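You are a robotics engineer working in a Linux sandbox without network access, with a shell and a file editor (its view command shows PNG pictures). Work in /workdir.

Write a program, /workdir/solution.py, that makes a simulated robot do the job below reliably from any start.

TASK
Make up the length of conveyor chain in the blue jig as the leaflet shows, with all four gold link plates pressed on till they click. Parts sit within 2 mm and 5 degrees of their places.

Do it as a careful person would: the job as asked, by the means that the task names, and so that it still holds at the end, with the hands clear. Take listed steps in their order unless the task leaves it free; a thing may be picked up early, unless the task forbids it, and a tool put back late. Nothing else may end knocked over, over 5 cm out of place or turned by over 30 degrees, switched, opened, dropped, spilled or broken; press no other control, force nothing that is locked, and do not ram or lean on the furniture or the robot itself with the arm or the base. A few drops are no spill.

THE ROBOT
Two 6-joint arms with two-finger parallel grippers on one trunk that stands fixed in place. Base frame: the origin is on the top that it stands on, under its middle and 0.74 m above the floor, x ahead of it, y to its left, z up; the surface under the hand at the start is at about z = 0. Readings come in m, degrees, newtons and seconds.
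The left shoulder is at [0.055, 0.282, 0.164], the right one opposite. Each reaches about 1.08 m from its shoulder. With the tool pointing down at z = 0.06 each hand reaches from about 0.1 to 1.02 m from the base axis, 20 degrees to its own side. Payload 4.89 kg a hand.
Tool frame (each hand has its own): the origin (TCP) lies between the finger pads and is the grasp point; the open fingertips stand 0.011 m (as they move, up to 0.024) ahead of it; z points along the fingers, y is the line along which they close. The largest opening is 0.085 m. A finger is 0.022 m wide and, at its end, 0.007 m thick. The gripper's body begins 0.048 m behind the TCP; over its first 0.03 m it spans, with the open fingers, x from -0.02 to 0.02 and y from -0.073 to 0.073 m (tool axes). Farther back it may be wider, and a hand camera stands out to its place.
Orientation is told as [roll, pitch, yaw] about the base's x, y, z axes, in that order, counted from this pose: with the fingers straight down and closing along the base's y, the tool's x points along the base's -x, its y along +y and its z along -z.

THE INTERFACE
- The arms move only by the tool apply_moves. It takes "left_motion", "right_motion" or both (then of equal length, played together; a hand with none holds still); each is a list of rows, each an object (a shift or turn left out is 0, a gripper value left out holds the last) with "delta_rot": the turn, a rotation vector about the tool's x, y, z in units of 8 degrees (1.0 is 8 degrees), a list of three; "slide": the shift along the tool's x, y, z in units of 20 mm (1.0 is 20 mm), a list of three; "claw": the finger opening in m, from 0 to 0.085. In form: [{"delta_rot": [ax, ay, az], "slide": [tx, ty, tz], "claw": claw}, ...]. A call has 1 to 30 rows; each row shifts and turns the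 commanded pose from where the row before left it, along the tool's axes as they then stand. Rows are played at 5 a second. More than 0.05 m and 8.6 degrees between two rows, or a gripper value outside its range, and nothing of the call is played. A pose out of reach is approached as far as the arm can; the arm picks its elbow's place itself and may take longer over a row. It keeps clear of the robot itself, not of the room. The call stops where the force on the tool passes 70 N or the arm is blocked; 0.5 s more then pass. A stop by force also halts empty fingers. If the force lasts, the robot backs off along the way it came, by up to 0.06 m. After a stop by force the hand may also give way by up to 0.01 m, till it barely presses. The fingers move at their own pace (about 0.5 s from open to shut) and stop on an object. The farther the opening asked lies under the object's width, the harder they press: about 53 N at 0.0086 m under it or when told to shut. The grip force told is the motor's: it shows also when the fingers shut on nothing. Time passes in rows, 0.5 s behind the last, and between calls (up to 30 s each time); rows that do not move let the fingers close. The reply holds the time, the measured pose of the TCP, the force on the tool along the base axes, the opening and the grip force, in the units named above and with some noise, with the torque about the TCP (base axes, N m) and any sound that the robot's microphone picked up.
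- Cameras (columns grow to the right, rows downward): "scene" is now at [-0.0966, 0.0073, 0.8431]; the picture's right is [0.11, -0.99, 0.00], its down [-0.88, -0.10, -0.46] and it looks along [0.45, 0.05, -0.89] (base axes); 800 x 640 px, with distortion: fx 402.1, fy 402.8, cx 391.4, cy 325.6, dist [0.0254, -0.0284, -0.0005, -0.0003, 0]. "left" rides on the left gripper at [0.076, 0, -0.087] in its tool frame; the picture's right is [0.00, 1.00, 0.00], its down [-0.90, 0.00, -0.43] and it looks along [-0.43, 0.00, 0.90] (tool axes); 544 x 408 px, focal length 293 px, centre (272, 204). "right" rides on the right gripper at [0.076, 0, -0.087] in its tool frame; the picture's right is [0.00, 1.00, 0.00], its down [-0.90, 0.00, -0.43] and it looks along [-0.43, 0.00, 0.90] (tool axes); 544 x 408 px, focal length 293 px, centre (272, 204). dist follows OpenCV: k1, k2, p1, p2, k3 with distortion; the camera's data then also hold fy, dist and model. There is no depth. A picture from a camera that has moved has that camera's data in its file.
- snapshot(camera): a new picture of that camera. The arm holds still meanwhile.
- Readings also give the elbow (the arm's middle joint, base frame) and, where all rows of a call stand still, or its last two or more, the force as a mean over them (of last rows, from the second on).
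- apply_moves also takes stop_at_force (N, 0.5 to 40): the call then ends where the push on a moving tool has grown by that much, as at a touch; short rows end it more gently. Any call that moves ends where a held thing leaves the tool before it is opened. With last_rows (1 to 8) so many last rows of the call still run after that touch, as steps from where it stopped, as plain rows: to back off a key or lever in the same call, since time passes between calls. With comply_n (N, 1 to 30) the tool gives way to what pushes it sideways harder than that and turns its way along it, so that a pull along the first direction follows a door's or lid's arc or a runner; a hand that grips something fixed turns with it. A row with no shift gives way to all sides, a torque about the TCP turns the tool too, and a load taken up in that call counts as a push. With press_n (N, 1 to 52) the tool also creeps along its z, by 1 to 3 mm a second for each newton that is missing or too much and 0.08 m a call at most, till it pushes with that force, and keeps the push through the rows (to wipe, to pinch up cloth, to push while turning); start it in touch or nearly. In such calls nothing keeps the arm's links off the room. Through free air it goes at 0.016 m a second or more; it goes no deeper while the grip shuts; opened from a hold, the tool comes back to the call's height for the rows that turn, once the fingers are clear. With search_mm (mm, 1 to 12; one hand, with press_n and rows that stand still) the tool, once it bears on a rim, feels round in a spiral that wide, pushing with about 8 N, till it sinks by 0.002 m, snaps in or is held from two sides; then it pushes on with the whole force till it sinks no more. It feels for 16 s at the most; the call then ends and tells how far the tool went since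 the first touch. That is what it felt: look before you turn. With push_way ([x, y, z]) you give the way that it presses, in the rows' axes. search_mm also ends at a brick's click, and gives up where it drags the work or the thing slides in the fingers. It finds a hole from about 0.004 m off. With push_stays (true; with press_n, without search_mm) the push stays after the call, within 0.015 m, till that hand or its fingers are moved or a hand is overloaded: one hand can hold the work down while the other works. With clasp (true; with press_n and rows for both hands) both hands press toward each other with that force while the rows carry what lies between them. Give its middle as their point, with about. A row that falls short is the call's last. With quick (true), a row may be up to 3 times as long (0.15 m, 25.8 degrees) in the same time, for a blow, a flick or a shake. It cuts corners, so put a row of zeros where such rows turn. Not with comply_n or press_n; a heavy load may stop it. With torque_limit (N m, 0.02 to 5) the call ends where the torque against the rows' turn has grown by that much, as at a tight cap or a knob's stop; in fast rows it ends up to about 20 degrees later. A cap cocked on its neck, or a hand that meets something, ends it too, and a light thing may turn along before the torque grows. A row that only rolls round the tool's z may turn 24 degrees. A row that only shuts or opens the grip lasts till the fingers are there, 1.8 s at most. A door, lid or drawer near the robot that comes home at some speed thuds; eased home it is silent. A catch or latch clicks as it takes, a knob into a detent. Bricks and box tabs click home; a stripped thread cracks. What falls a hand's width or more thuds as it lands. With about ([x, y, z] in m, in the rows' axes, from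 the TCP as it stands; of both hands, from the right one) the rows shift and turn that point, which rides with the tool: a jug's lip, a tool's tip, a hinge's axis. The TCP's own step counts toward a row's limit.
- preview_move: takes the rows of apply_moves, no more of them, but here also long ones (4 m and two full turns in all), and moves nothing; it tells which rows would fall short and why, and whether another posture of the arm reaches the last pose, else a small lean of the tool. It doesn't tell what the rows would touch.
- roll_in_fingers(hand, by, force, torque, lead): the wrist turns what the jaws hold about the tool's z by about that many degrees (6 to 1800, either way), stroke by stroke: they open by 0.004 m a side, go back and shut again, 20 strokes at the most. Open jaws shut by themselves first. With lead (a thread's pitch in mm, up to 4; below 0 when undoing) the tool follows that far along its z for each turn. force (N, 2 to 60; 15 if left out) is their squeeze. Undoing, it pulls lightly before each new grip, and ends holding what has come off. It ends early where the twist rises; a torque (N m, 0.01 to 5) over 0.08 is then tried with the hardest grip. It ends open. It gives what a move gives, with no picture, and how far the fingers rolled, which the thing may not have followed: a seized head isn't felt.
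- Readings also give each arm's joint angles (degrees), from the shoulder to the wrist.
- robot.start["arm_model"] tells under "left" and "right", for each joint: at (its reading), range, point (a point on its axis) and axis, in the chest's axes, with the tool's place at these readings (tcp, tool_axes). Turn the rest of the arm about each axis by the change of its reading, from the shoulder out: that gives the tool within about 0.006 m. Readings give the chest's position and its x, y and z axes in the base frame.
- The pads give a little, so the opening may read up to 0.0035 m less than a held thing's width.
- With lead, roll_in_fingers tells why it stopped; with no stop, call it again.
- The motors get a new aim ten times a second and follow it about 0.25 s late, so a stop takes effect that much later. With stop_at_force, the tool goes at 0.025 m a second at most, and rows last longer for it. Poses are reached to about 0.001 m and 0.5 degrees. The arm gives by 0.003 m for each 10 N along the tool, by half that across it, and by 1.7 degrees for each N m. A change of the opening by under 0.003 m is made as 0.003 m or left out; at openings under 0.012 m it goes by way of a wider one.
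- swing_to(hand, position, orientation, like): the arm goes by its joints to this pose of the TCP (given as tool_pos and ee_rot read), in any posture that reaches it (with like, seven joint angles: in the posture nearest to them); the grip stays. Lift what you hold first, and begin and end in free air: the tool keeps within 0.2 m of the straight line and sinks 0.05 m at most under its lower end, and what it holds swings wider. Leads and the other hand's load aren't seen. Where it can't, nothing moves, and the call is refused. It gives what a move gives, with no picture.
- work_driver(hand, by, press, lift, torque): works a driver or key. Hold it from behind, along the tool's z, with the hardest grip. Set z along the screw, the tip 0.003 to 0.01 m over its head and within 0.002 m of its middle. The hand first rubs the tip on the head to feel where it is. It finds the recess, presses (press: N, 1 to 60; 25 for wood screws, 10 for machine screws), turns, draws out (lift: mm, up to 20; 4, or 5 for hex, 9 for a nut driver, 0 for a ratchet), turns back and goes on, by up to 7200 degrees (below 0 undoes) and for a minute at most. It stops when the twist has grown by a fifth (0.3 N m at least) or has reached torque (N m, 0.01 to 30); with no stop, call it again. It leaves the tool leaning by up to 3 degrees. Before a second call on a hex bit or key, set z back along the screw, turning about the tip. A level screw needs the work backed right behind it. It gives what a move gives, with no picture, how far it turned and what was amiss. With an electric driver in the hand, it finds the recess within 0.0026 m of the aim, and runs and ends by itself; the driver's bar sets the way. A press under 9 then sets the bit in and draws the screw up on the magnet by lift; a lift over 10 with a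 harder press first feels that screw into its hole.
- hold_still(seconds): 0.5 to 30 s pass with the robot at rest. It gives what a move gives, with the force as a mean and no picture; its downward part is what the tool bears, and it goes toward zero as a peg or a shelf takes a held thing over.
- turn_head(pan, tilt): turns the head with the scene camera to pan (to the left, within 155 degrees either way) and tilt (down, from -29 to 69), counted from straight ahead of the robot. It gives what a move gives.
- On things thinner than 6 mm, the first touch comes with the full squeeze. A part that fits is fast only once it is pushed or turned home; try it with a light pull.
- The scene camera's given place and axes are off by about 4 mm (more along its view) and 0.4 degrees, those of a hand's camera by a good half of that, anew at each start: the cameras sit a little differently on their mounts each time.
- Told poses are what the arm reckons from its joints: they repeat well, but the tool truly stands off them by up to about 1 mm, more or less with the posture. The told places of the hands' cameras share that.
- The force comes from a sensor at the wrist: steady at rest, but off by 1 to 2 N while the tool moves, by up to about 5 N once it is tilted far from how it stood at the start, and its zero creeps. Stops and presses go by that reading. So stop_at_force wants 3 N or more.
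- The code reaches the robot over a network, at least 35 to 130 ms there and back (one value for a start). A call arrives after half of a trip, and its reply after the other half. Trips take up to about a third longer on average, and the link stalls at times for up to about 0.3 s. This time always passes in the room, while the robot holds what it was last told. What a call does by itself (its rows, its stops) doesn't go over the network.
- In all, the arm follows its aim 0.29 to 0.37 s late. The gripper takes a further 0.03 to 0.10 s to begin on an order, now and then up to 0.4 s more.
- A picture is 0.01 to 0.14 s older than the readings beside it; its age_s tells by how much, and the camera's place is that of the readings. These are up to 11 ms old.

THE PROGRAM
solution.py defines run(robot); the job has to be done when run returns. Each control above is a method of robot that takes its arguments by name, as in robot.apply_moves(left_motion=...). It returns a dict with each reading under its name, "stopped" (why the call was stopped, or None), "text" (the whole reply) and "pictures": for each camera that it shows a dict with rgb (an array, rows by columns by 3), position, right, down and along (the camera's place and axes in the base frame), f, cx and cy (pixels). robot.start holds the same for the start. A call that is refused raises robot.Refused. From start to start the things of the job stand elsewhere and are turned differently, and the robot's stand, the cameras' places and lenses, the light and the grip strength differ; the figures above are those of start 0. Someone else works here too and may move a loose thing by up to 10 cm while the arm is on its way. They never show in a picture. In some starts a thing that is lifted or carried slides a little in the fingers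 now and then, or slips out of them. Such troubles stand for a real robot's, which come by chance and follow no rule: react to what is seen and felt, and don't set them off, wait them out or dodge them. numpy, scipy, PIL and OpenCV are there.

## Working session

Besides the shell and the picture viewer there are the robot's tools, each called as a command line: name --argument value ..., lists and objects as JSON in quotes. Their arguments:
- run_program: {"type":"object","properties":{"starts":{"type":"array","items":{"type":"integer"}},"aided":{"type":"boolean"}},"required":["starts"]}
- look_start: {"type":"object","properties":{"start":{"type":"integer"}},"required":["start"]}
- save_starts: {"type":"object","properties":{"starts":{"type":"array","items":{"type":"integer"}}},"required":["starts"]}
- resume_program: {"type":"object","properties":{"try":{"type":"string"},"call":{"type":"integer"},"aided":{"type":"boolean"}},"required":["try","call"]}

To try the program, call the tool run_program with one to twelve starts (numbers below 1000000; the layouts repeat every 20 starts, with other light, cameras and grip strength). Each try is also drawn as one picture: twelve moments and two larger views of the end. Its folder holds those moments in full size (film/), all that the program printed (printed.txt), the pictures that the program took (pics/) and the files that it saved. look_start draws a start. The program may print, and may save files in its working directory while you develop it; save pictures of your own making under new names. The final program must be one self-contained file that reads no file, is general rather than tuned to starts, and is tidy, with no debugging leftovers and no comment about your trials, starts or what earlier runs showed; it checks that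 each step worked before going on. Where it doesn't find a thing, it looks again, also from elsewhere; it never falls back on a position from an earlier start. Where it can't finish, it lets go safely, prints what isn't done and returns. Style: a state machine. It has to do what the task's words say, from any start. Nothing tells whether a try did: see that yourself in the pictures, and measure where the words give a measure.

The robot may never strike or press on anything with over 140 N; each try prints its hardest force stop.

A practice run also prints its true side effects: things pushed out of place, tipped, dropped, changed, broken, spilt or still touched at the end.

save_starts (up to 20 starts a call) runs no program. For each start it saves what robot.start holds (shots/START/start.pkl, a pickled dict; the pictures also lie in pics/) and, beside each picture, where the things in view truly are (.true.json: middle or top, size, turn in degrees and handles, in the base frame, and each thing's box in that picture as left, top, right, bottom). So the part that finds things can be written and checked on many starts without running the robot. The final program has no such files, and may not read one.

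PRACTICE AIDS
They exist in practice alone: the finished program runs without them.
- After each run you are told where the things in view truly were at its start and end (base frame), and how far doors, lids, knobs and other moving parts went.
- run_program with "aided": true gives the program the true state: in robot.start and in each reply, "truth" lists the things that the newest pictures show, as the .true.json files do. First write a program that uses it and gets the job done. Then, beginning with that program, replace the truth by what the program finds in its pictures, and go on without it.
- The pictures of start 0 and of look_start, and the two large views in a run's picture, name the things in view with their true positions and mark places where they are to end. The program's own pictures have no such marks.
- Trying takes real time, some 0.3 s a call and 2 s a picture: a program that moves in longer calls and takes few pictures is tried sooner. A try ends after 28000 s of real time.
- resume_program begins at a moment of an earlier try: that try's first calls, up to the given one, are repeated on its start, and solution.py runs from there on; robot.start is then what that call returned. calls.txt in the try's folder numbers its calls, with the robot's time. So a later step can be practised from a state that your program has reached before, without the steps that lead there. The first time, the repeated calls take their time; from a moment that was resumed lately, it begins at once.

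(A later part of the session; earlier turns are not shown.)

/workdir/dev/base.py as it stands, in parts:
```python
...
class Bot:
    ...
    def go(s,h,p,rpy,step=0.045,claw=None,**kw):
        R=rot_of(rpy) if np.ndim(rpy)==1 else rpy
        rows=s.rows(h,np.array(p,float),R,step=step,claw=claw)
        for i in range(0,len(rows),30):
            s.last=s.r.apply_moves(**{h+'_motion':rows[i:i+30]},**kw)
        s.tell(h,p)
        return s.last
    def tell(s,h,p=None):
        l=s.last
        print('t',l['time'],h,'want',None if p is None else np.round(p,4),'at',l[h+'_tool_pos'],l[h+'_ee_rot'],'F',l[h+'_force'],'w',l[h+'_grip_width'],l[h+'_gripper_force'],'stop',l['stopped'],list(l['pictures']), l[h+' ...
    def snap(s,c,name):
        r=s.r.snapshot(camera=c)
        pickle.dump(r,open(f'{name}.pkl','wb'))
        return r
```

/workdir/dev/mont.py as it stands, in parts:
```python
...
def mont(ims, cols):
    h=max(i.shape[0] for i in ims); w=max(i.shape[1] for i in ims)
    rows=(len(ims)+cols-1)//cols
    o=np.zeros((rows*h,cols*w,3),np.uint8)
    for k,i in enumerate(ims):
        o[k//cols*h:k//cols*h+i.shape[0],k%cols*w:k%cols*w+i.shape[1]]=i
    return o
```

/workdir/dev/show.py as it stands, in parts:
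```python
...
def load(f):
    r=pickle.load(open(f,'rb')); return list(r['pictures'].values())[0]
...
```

View /workdir/dev/a.png

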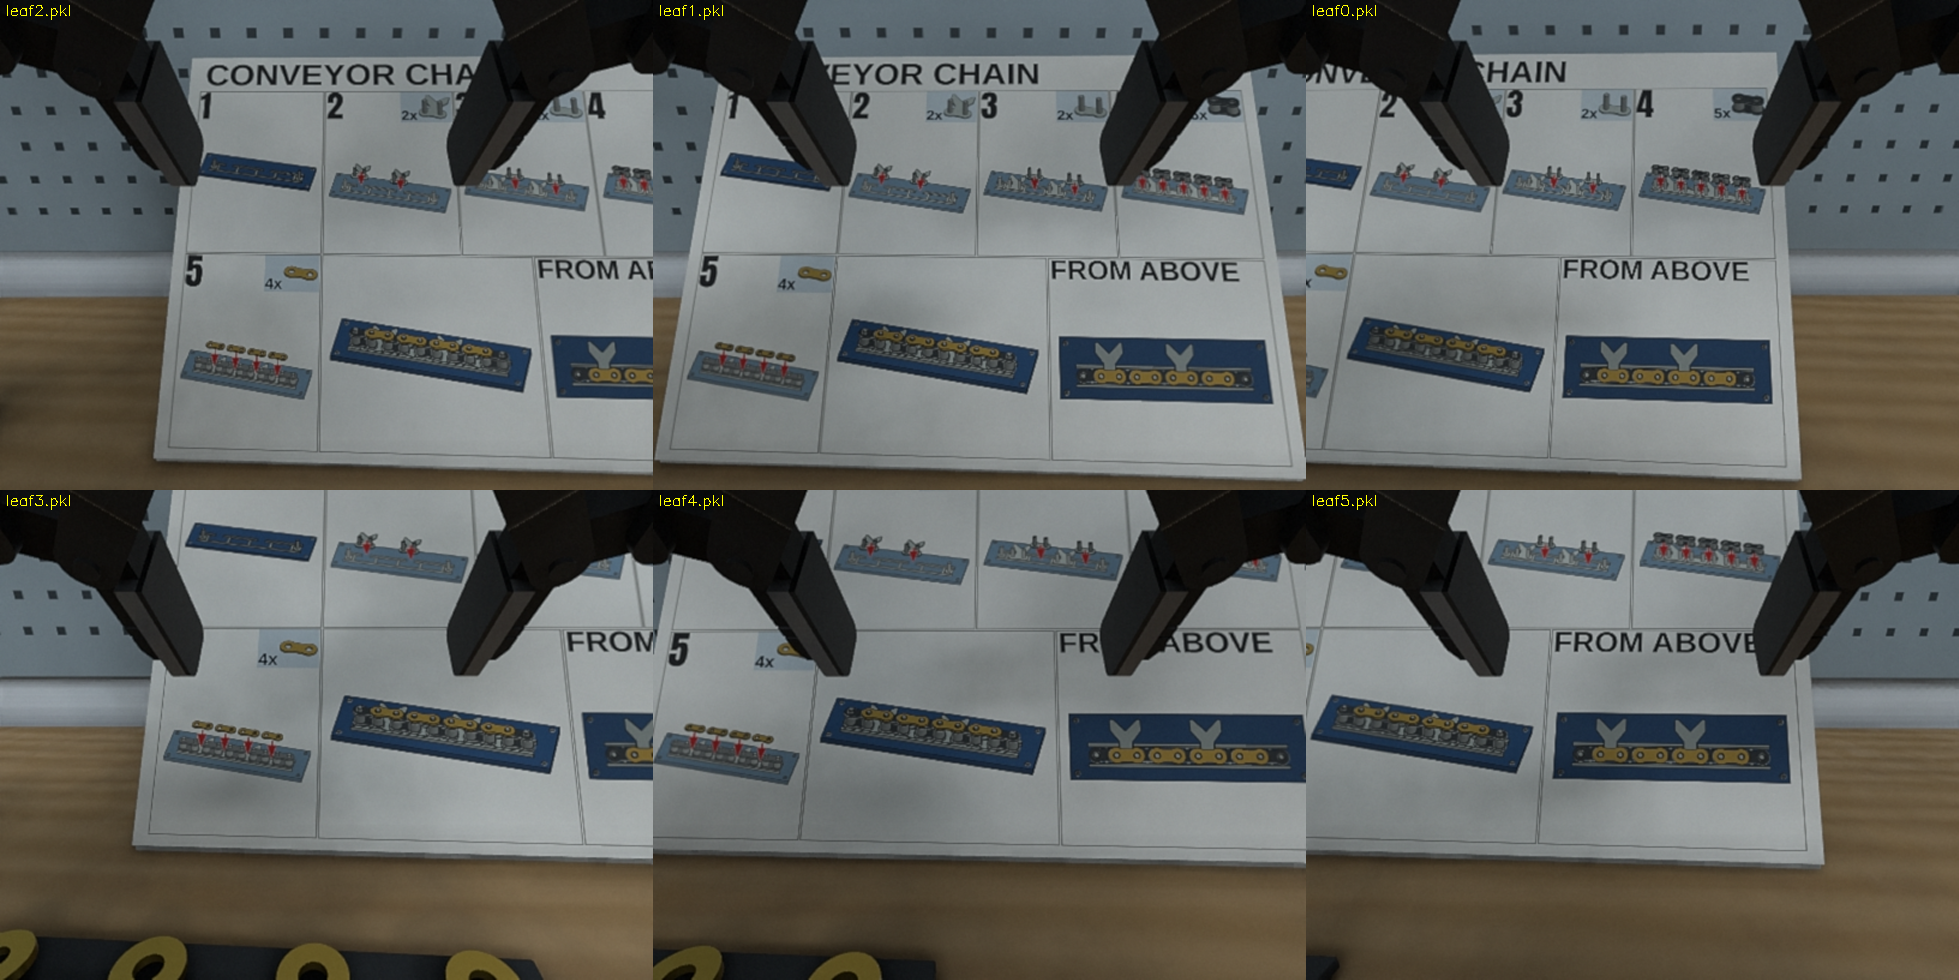

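View /workdir/dev/b.png

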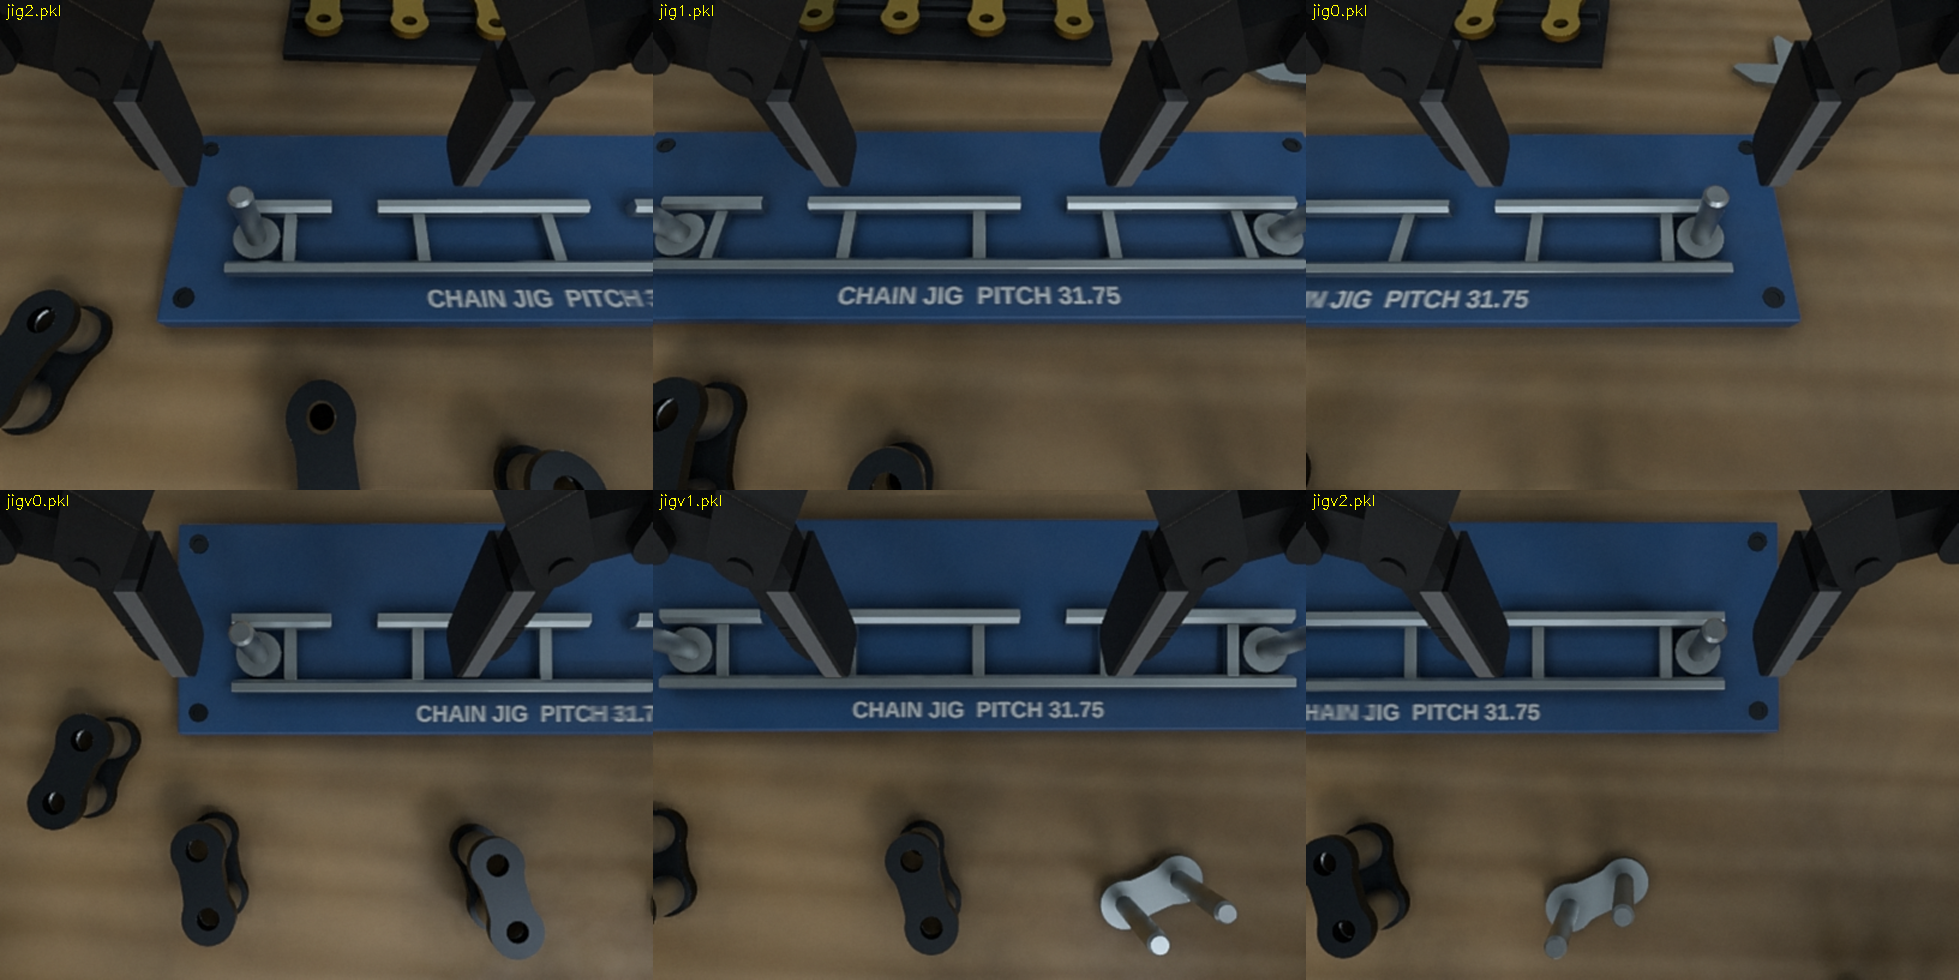

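View /workdir/dev/c.png

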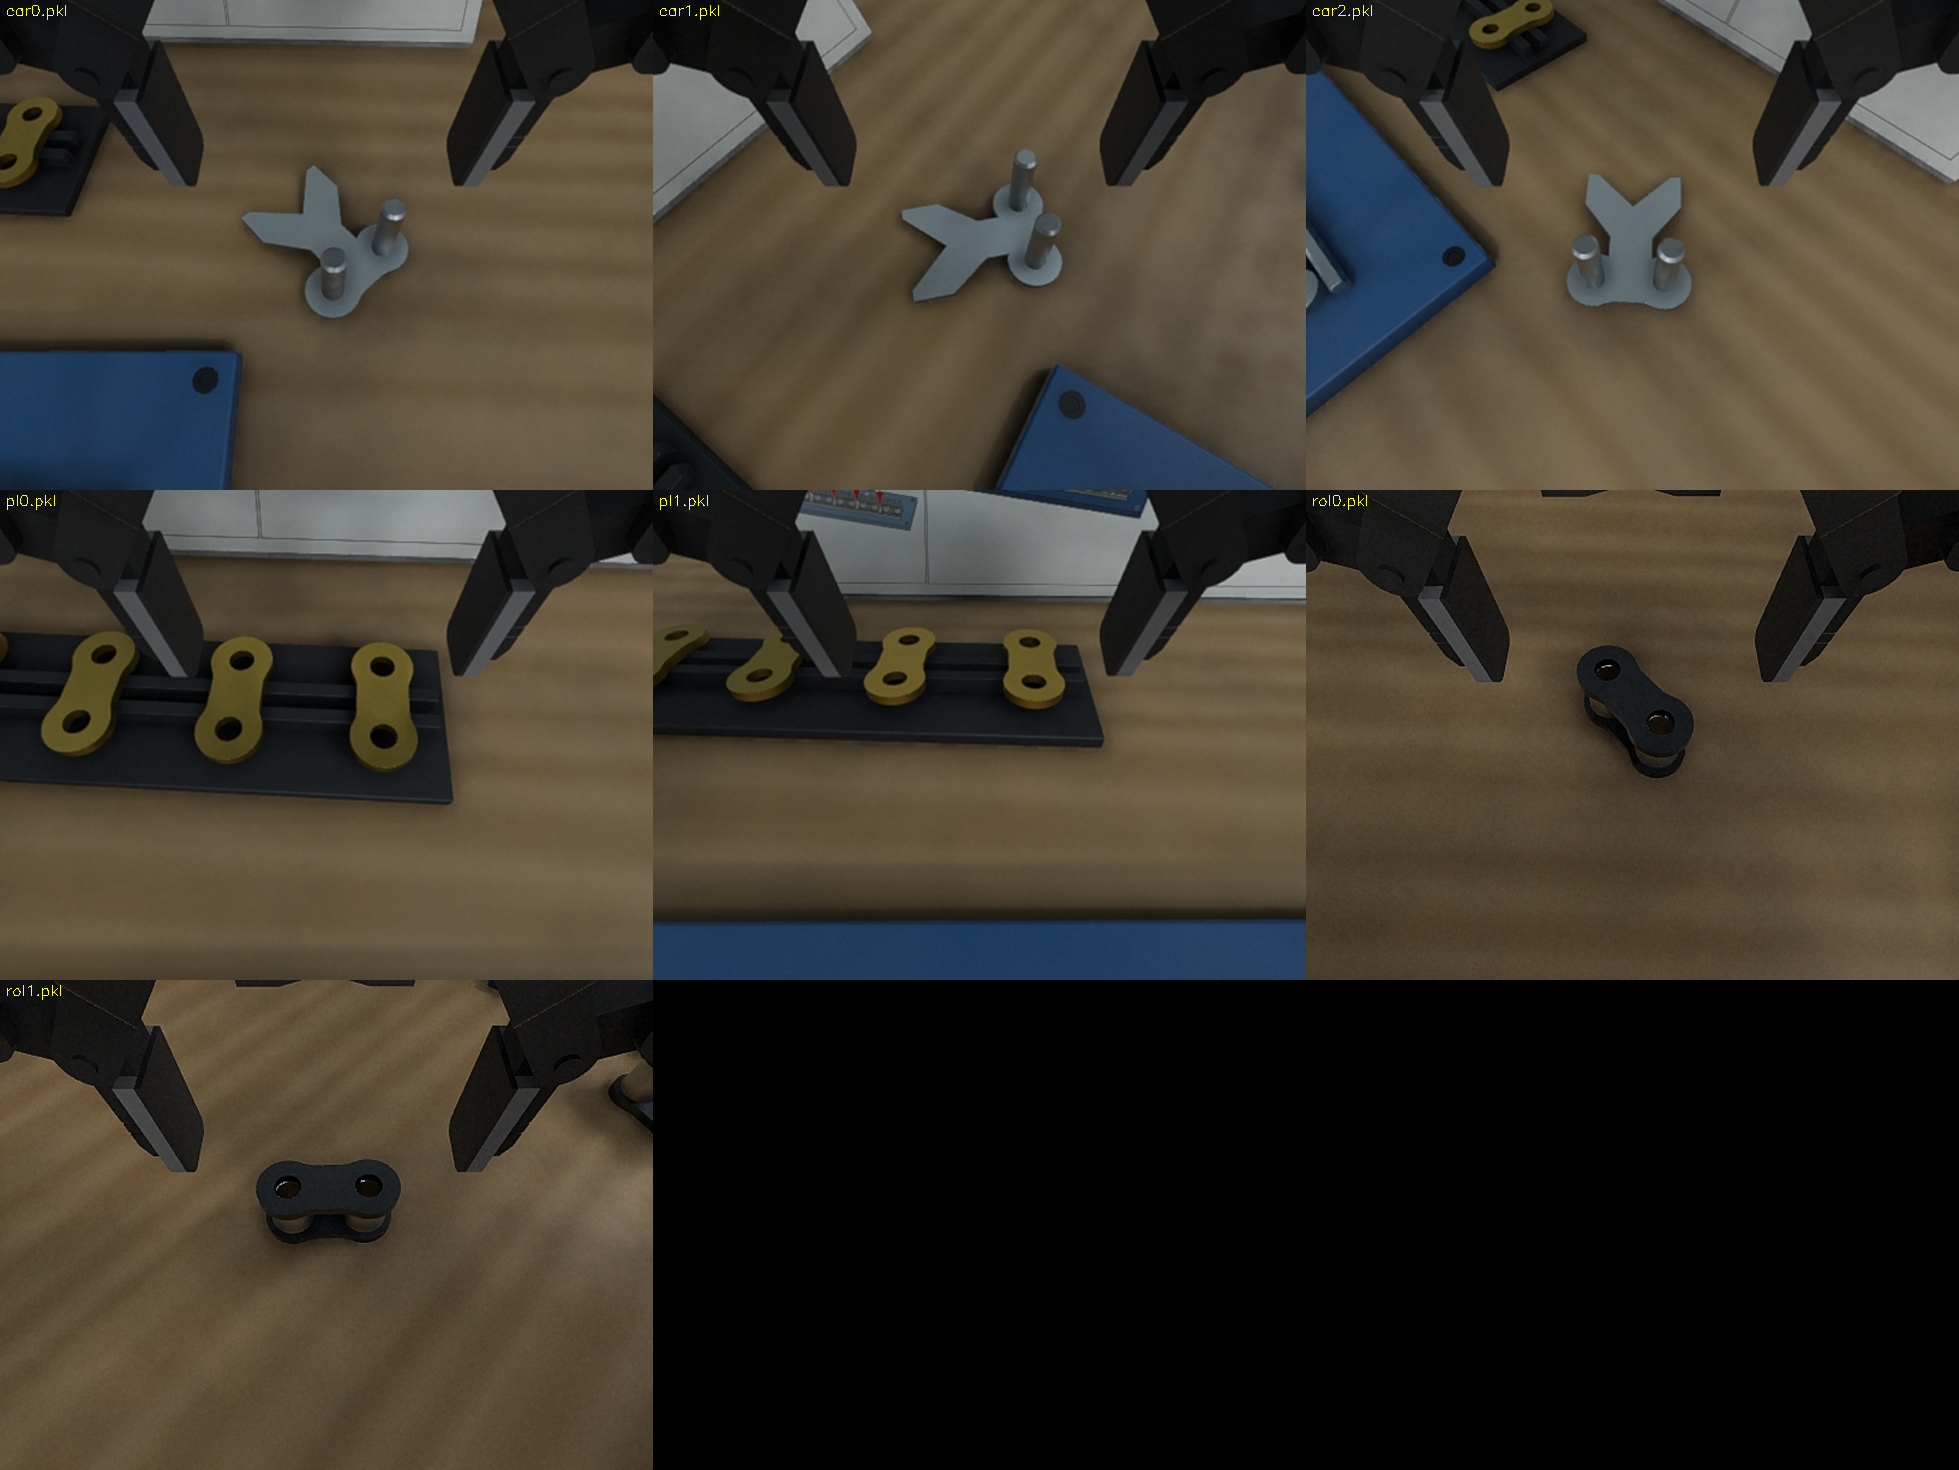

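```bash
cd /workdir; cat > dev/geo.py <<'E'
import numpy as np, cv2, pickle
from scipy.spatial.transform import Rotation as Rot
class Cam:
    def __init__(s,p):
        s.p=np.array(p['position'],float)
        R=np.array([p['right'],p['down'],p['along']],float).T
        u,_,vt=np.linalg.svd(R); s.R=u@vt
        s.fx=p['f']; s.fy=p.get('fy',p['f']); s.cx=p['cx']; s.cy=p['cy']; s.d=np.array(p.get('dist',np.zeros(5)),float); s.rgb=p['rgb']
    def proj(s,P):
        q=(np.asarray(P)-s.p)@s.R; x=q[...,0]/q[...,2]; y=q[...,1]/q[...,2]
        k1,k2,p1,p2,k3=s.d; r=x*x+y*y; k=1+r*(k1+r*(k2+r*k3))
        return np.stack([s.fx*(x*k+2*p1*x*y+p2*(r+2*x*x))+s.cx,s.fy*(y*k+p1*(r+2*y*y)+2*p2*x*y)+s.cy],-1)
    def back(s,uv,z):
        uv=np.asarray(uv,float); d=np.stack([(uv[...,0]-s.cx)/s.fx,(uv[...,1]-s.cy)/s.fy,np.ones(uv.shape[:-1])],-1)@s.R.T
        return s.p+d*((z-s.p[2])/d[...,2])[...,None]
    def ortho(s,c,w,h,res,z,yaw=0):
        # up = +x, right = -y
        u,v=np.meshgrid(np.arange(int(w/res))*res-w/2,np.arange(int(h/res))*res-h/2)
        a=np.radians(yaw); X=c[0]+(-v)*np.cos(a)+u*np.sin(a); Y=c[1]+(-v)*np.sin(a)-u*np.cos(a)
        uv=s.proj(np.stack([X,Y,np.full_like(X,z)],-1)).astype(np.float32)
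        return cv2.remap(s.rgb,uv[...,0],uv[...,1],cv2.INTER_CUBIC)
E
python3 - <<'E'
import sys; sys.path.insert(0,'/workdir/dev')
from geo import *; from mont import mont
import json
ims=[];lf=[];hs=[]
for s in range(20):
    d=pickle.load(open(f'/workdir/shots/{s}/start.pkl','rb'))
    P=d['pictures']
    print(s,[(c,P[c]['f'],P[c]['cx'],P[c]['cy'],list(P[c].get('dist',[]))) for c in ('left','right')], P['scene']['f'])
    c=Cam(P['scene'])
    ims.append(c.ortho((0.44,0.02),0.6,0.45,0.00125,0.01)[...,::-1])
    hs+= [cv2.resize(P[k]['rgb'][...,::-1],None,fx=.5,fy=.5,interpolation=cv2.INTER_AREA) for k in ('left','right')]
cv2.imwrite('/workdir/dev/a.png',mont(ims,4))
cv2.imwrite('/workdir/dev/b.png',mont(hs,8))
E
```

```text
0 [('left', 293.0, 272.0, 204.0, []), ('right', 293.0, 272.0, 204.0, [])] 402.1
1 [('left', 293.0, 272.0, 204.0, []), ('right', 293.0, 272.0, 204.0, [])] 381.1
2 [('left', 293.0, 272.0, 204.0, []), ('right', 293.0, 272.0, 204.0, [])] 368.1
3 [('left', 293.0, 272.0, 204.0, []), ('right', 293.0, 272.0, 204.0, [])] 380.1
4 [('left', 293.0, 272.0, 204.0, []), ('right', 293.0, 272.0, 204.0, [])] 378.5
5 [('left', 293.0, 272.0, 204.0, []), ('right', 293.0, 272.0, 204.0, [])] 403.3
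6 [('left', 293.0, 272.0, 204.0, []), ('right', 293.0, 272.0, 204.0, [])] 420.9
7 [('left', 293.0, 272.0, 204.0, []), ('right', 293.0, 272.0, 204.0, [])] 374.9
8 [('left', 293.0, 272.0, 204.0, []), ('right', 293.0, 272.0, 204.0, [])] 412.9
9 [('left', 293.0, 272.0, 204.0, []), ('right', 293.0, 272.0, 204.0, [])] 370.6
10 [('left', 293.0, 272.0, 204.0, []), ('right', 293.0, 272.0, 204.0, [])] 377.4
11 [('left', 293.0, 272.0, 204.0, []), ('right', 293.0, 272.0, 204.0, [])] 431.8
12 [('left', 293.0, 272.0, 204.0, []), ('right', 293.0, 272.0, 204.0, [])] 381.1
13 [('left', 293.0, 272.0, 204.0, []), ('right', 293.0, 272.0, 204.0, [])] 384.3
14 [('left', 293.0, 272.0, 204.0, []), ('right', 293.0, 272.0, 204.0, [])] 370.6
15 [('left', 293.0, 272.0, 204.0, []), ('right', 293.0, 272.0, 204.0, [])] 369.3
16 [('left', 293.0, 272.0, 204.0, []), ('right', 293.0, 272.0, 204.0, [])] 368.4
17 [('left', 293.0, 272.0, 204.0, []), ('right', 293.0, 272.0, 204.0, [])] 372.9
18 [('left', 293.0, 272.0, 204.0, []), ('right', 293.0, 272.0, 204.0, [])] 383.6
19 [('left', 293.0, 272.0, 204.0, []), ('right', 293.0, 272.0, 204.0, [])] 387.9
```

View /workdir/dev/a.png

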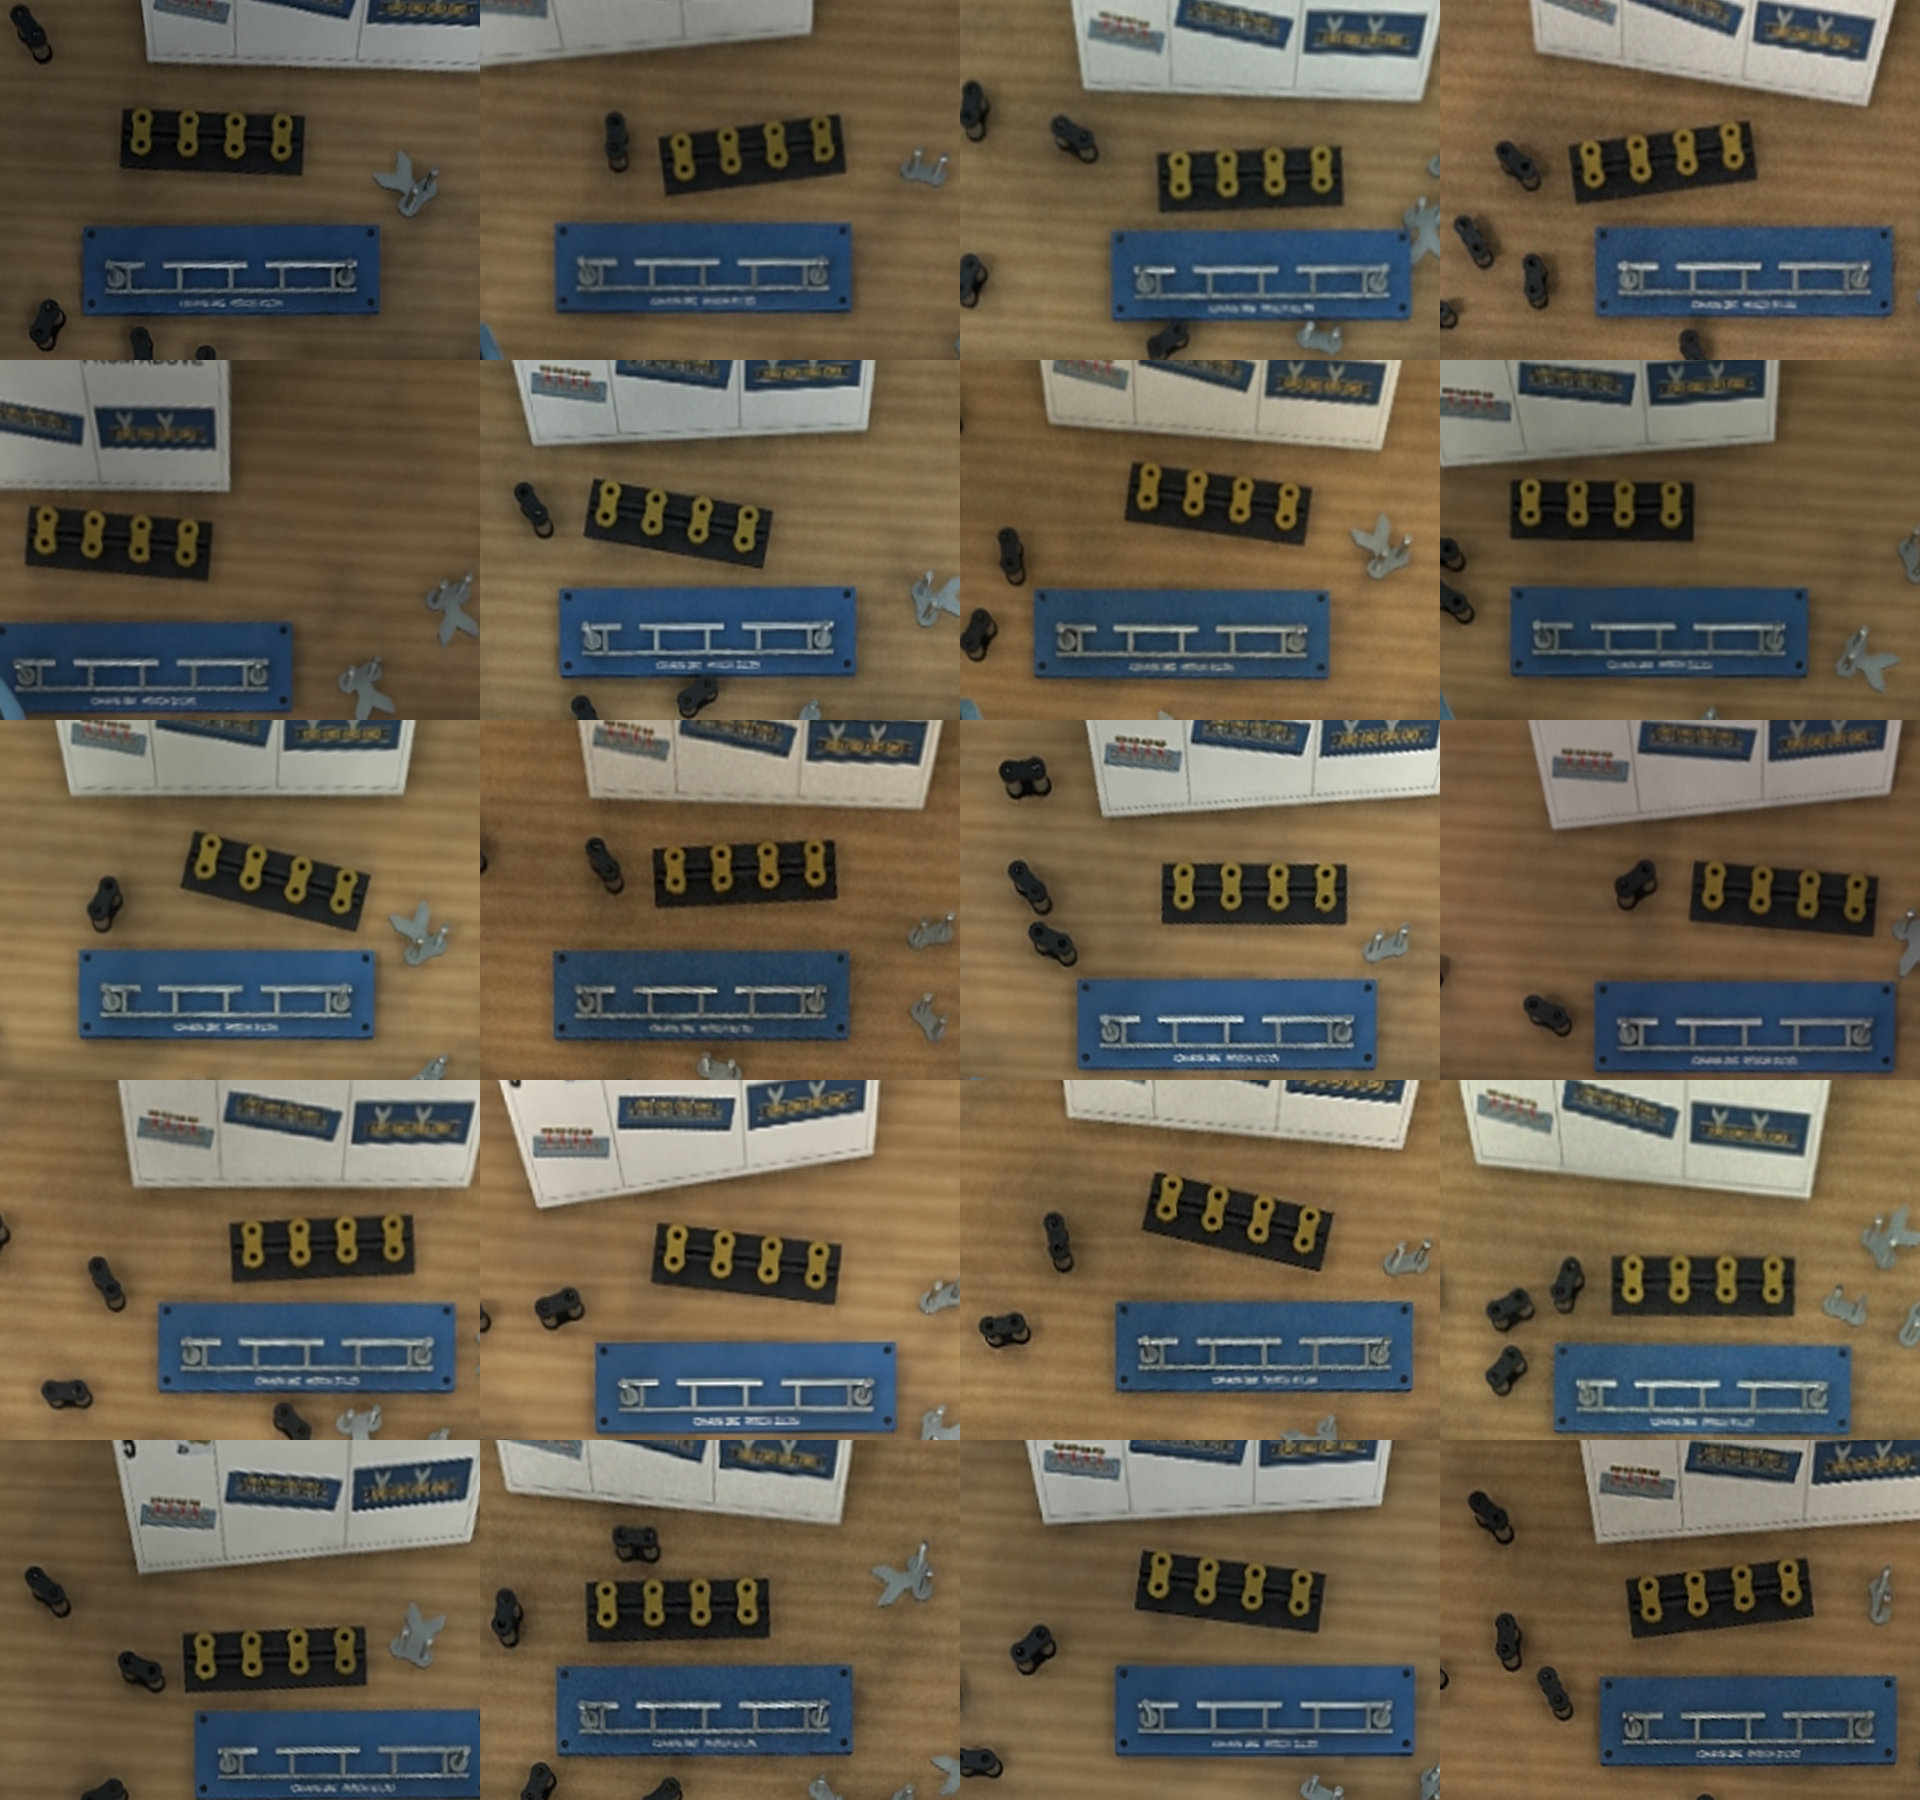

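View /workdir/dev/b.png

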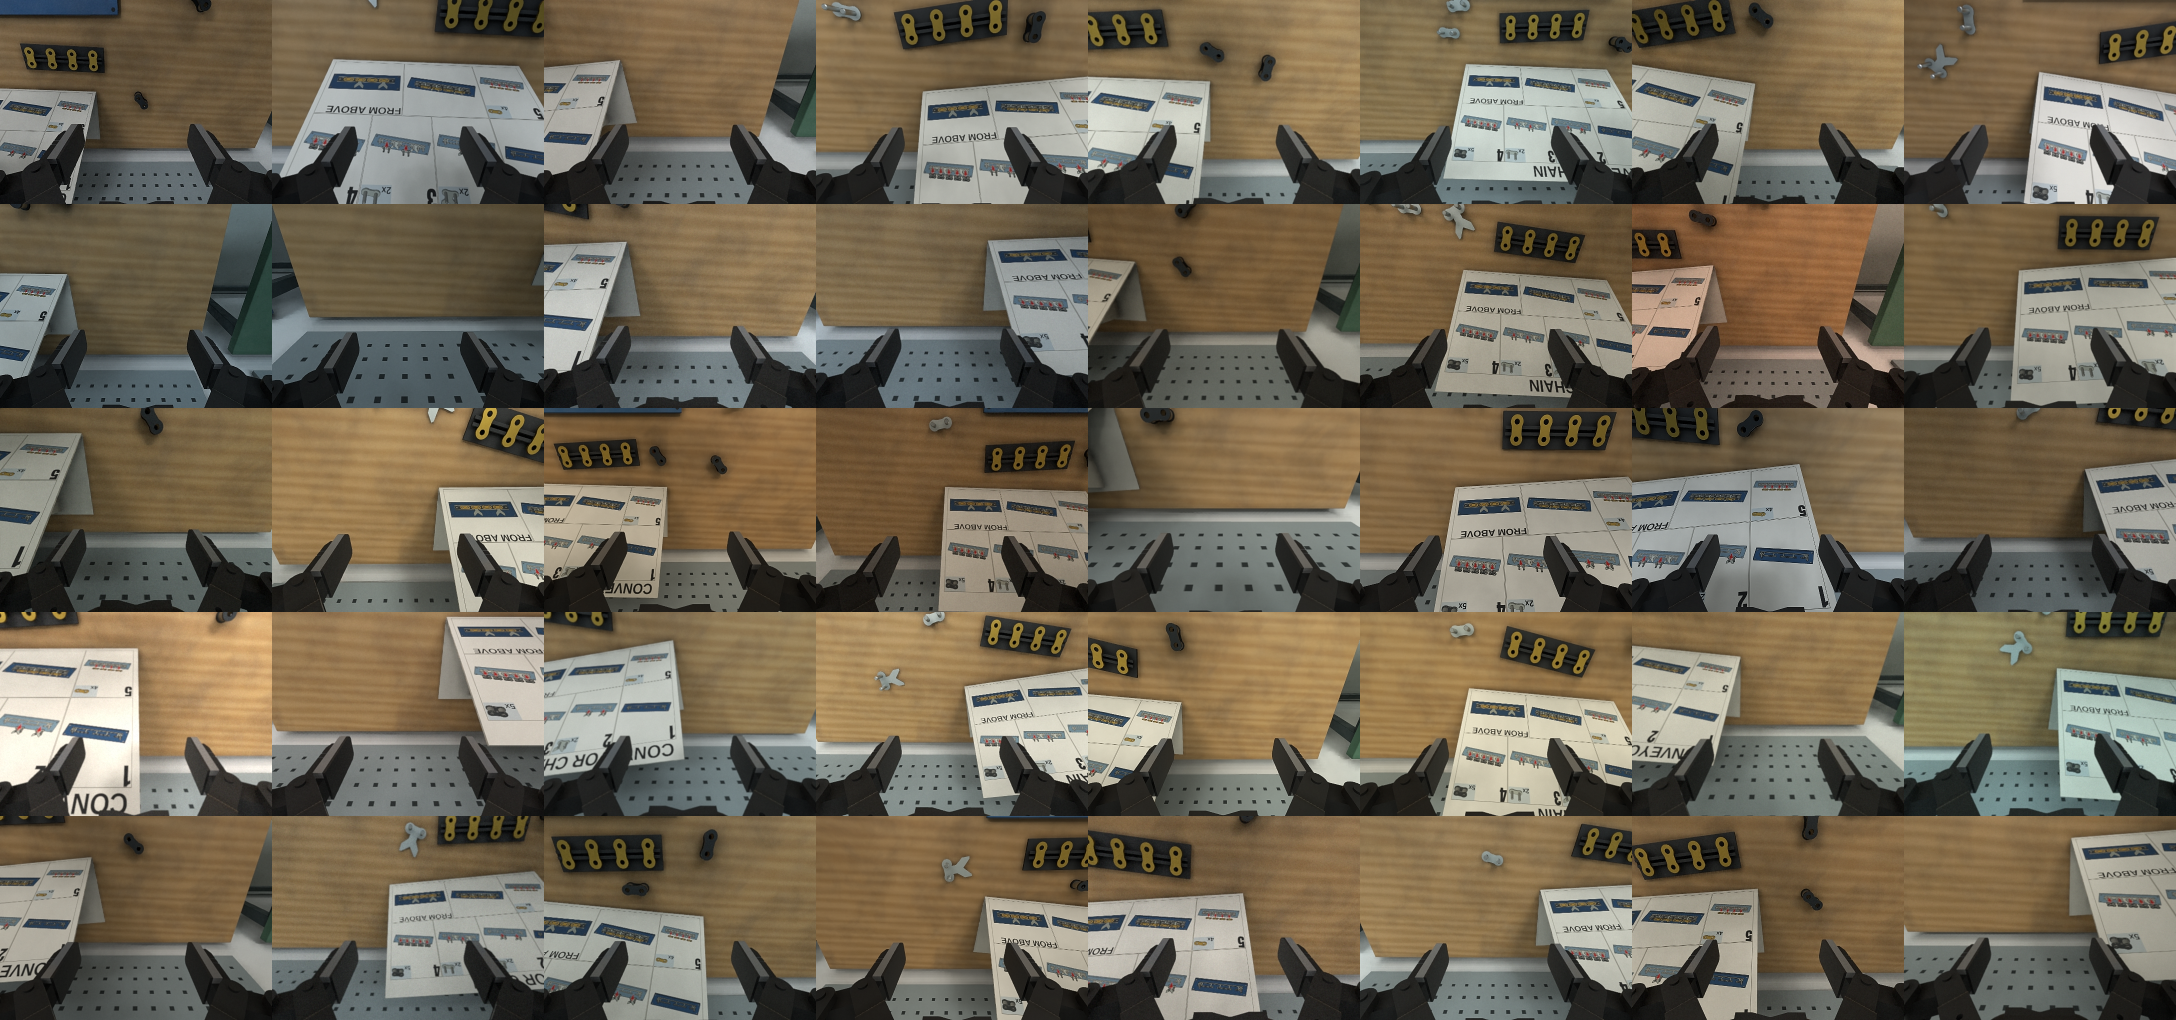

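```bash
cd /workdir; cat dev/base.py > solution.py; cat >> solution.py <<'E'
def run(robot):
    b=Bot(robot)
    def raw(h,rows,**kw):
        b.last=robot.apply_moves(**{h+'_motion':rows},**kw); l=b.last
        print('  raw',l['time'],l[h+'_tool_pos'],l[h+'_ee_rot'],l[h+'_force'],l[h+'_grip_width'],l[h+'_gripper_force'],l['stopped'])
    b.go('left',[0.45,0.50,0.3],[0,0,0])
    b.go('right',[0.45,-0.35,0.1],[0,0,0])
    print('zero moves')
    for i in range(3): raw('right',[{}])
    print('1mm steps')
    for i in range(4): raw('right',[{'slide':[0.05,0,0]}])
    print('0.3mm steps')
    for i in range(4): raw('right',[{'slide':[0,0.015,0]}])
    print('20mm fro')
    for i in range(6): raw('right',[{'slide':[0,0,(-1)**i]}])
    print('20mm fro slow')
    for i in range(4): raw('right',[{'slide':[0,0,(-1)**i/4}]*4+[{}]*2) if 0 else raw('right',[{'slide':[0,0,(-1)**i/4]}]*4+[{}]*2)
    b.last=robot.hold_still(seconds=1); b.tell('right')
    for w in (0.085,0.05,0.03,0.0):
        b.go('right',[0.52,-0.36,0.04],[0,0,0],claw=w)
        raw('right',[{},{}])
        b.snap('right',f'fin{int(w*1000)}')
        raw('right',[{'slide':[0,0,0.1]}]*18,stop_at_force=4)
        print(b.last['text'].split('\n')[:3], b.last['text'].split('\n')[-2:])
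        raw('right',[{},{}])
    b.go('right',[0.45,-0.3,0.12],[0,0,0],claw=0.085)
    n=0
    for p,rpy in [((0.31,0.04,0.08),(0,0,0)),((0.31,0.04,0.08),(0,0,90)),((0.31,0.04,0.08),(0,0,170)),((0.31,0.04,0.08),(0,0,90)),((0.31,0.04,0.08),(0,0,0)),((0.31,0.04,0.08),(0,0,-90)),
                  ((0.32,-0.06,0.07),(0,0,-90)),((0.32,-0.06,0.07),(0,0,0)),((0.32,-0.06,0.07),(0,0,90)),((0.32,0.14,0.07),(0,0,90)),((0.32,0.14,0.07),(0,0,0)),((0.32,0.14,0.07),(0,0,-90)),
                  ((0.34,0.14,0.07),(0,-30,0)),((0.34,0.04,0.07),(0,-30,0)),((0.34,-0.06,0.07),(0,-30,0)),((0.32,-0.06,0.07),(0,-30,90)),((0.32,0.04,0.15),(0,0,0))]:
        b.go('right',p,rpy); b.snap('right',f'jig{n}'); n+=1
    b.go('right',[0.433,-0.18,0.12],[0,0,0])
    for n,(rpy,z) in enumerate([((0,0,42),0.06),((0,0,132),0.06),((0,0,42),0.06),((0,0,-48),0.06),((0,-30,-48),0.06),((0,-40,42),0.06),((0,25,42),0.06)]):
        b.go('right',[0.433,-0.18,z],rpy); b.snap('right',f'car{n}')
    b.go('right',[0.433,-0.18,0.12],[0,0,0])
    b.go('right',[0.486,0.034,0.08],[0,0,0])
    for n,(rpy,z) in enumerate([((0,0,0),0.045),((0,0,90),0.045),((0,-30,90),0.045),((0,0,0),0.045),((0,-35,0),0.045)]):
        b.go('right',[0.486,0.034,z],rpy); b.snap('right',f'pl{n}')
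    b.go('right',[0.45,-0.3,0.15],[0,0,0])
    b.go('left',[0.6,0.35,0.2],[0,0,0])
    b.go('left',[0.615,0.288,0.1],[0,0,0])
    for n,(rpy,z) in enumerate([((0,0,36),0.05),((0,0,126),0.05),((0,0,36),0.05),((0,0,-54),0.05),((0,-40,-54),0.05),((0,-40,36),0.05),((0,25,36),0.05)]):
        b.go('left',[0.615,0.288,z],rpy); b.snap('left',f'rol{n}')
    b.go('left',[0.55,0.4,0.2],[0,0,0])
E
sed -i 's/raw(.right.,\[{.slide.:\[0,0,(-1)\*\*i\/4}\]\*4+\[{}\]\*2) if 0 else //' solution.py; python3 -m py_compile solution.py
```

```text
(no output)
```

run_program --starts '[20]'

```text
start 20: the program ran to its end; ended at 174 s after 124 calls; force stops 0; side effects: none; picture: runs/003_start20/film.png
truly, at the start (base frame, m): roller link middle [0.195, 0.066, 0.014], turned 16.0 degrees; roller link middle [0.217, 0.149, 0.014], turned -173.0 degrees; roller link middle [0.615, 0.288, 0.014], turned 36.0 degrees; roller link middle [0.253, 0.268, 0.014], turned -24.0 degrees; roller link middle [0.347, 0.426, 0.014], turned 41.0 degrees; carrier link middle [0.433, -0.18, 0.02], turned -48.0 degrees; pin link middle [0.118, -0.201, 0.02], turned 69.0 degrees; carrier link middle [0.259, -0.345, 0.02], turned 175.0 degrees; pin link middle [0.185, -0.052, 0.02], turned -65.0 degrees; link plate middle [0.491, 0.15, 0.016], turned -3.0 degrees; link plate middle [0.489, 0.092, 0.016], turned -3.0 degrees; link plate middle [0.486, 0.034, 0.016], turned -3.0 degrees; link plate middle [0.483, -0.024, 0.016], turned -3.0 degrees; leaflet middle [0.677, -0.07, 0.133], turned -92.0 degrees; plate rest middle [0.487, 0.063, 0.007], turned -93.0 degrees
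truly, at the end (base frame, m): roller link middle [0.195, 0.066, 0.014], turned 16.0 degrees; roller link middle [0.217, 0.149, 0.014], turned -173.0 degrees; roller link middle [0.615, 0.288, 0.014], turned 36.0 degrees; roller link middle [0.253, 0.268, 0.014], turned -24.0 degrees; roller link middle [0.347, 0.426, 0.014], turned 41.0 degrees; carrier link middle [0.433, -0.18, 0.02], turned -48.0 degrees; pin link middle [0.118, -0.201, 0.02], turned 69.0 degrees; carrier link middle [0.259, -0.345, 0.02], turned 175.0 degrees; pin link middle [0.185, -0.052, 0.02], turned -65.0 degrees; link plate middle [0.491, 0.15, 0.016], turned -3.0 degrees; link plate middle [0.489, 0.092, 0.016], turned -3.0 degrees; link plate middle [0.486, 0.034, 0.016], turned -3.0 degrees; link plate middle [0.483, -0.024, 0.016], turned -3.0 degrees; leaflet middle [0.677, -0.07, 0.133], turned -92.0 degrees; plate rest middle [0.487, 0.063, 0.007], turned -93.0 degrees
0.0 stop None [] [34.4, 28.9, 0.0, 100.6, 129.5, 90.0, -55.9]
t 140.9 right want [0.486 0.034 0.045] at [0.4865, 0.0337, 0.0455] [-0.4, -30.0, 90.2] F [1.8, 0.0, -0.6] w 0.0852 0.1 stop None [] [23.7, 26.4, 0.0, 116.5, 156.3, 62.9, -63.1]
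t 144.2 right want [0.486 0.034 0.045] at [0.4868, 0.0336, 0.0455] [-0.2, 0.1, -0.2] F [0.6, -0.7, 0.5] w 0.0852 0.1 stop None [] [34.4, 28.9, 0.0, 100.3, 129.1, 90.1, 34.6]
t 146.2 right want [0.486 0.034 0.045] at [0.4849, 0.0342, 0.045] [0.2, -35.0, -0.1] F [0.7, -1.7, 0.8] w 0.0852 0.0 stop None [] [43.3, 31.1, 0.0, 116.4, 174.5, 113.0, 37.7]
t 148.7 right want [ 0.45 -0.3   0.15] at [0.4505, -0.2999, 0.1498] [0.1, -0.3, 0.1] F [0.5, -1.4, 0.5] w 0.0852 0.1 stop None [] [-2.1, -7.6, 0.0, 127.2, 119.9, 89.9, -2.2]
t 150.7 left want [0.6  0.35 0.2 ] at [0.5999, 0.3495, 0.1997] [0.1, 0.2, 0.0] F [-0.4, 0.1, -0.1] w 0.0852 0.0 stop None [] [-6.8, 8.5, 0.0, 102.7, 111.1, 90.1, -6.7]
t 152.1 left want [0.615 0.288 0.1  ] at [0.6152, 0.2881, 0.1005] [0.1, 0.1, 0.0] F [-0.9, 0.5, -0.2] w 0.0852 0.1 stop None [] [-0.2, 18.4, 0.0, 106.6, 124.9, 90.1, -0.2]
t 153.8 left want [0.615 0.288 0.05 ] at [0.6153, 0.2881, 0.0503] [-0.4, 0.0, 35.9] F [-0.4, -0.1, 0.2] w 0.0852 0.2 stop None [] [-0.4, 22.7, 0.0, 109.7, 132.6, 89.7, 35.6]
t 157.1 left want [0.615 0.288 0.05 ] at [0.6154, 0.288, 0.0497] [-0.1, -0.1, 126.3] F [-0.3, 0.6, -0.2] w 0.0852 0.0 stop None [] [-0.2, 22.8, 0.0, 109.5, 132.3, 90.1, 126.1]
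t 160.4 left want [0.615 0.288 0.05 ] at [0.6154, 0.288, 0.0502] [-0.2, -0.1, 35.7] F [-0.3, 0.6, 0.2] w 0.0852 0.1 stop None [] [-0.3, 22.7, 0.0, 109.6, 132.5, 89.9, 35.5]
t 163.8 left want [0.615 0.288 0.05 ] at [0.6153, 0.2879, 0.0498] [-0.2, 0.2, -53.7] F [-0.3, 0.2, 0.2] w 0.0852 0.1 stop None [] [-0.2, 22.9, 0.0, 109.3, 131.9, 90.1, -53.9]
t 165.9 left want [0.615 0.288 0.05 ] at [0.6157, 0.2875, 0.0502] [0.1, -39.8, -54.0] F [-0.7, -0.4, -1.3] w 0.0852 0.0 stop None [] [-15.9, 23.0, 0.0, 129.3, 168.4, 53.1, -64.4]
t 169.2 left want [0.615 0.288 0.05 ] at [0.6144, 0.2884, 0.0501] [-0.2, -40.1, 36.0] F [-0.3, -2.5, -0.2] w 0.0852 0.1 stop None [] [11.3, 28.6, 0.0, 125.2, 183.7, 118.1, 39.6]
t 171.9 left want [0.615 0.288 0.05 ] at [0.615, 0.2878, 0.0502] [-0.1, 25.2, 35.9] F [-0.7, 1.5, -1.2] w 0.0852 0.1 stop None [] [-5.6, 30.2, 0.0, 94.7, 102.8, 77.6, 27.8]
t 174.1 left want [0.55 0.4  0.2 ] at [0.5501, 0.3996, 0.2001] [0.2, 0.0, 0.1] F [0.0, -0.3, -0.1] w 0.0852 0.0 stop None [] [-13.4, 1.1, 0.0, 110.9, 112.1, 90.2, -13.3]
```

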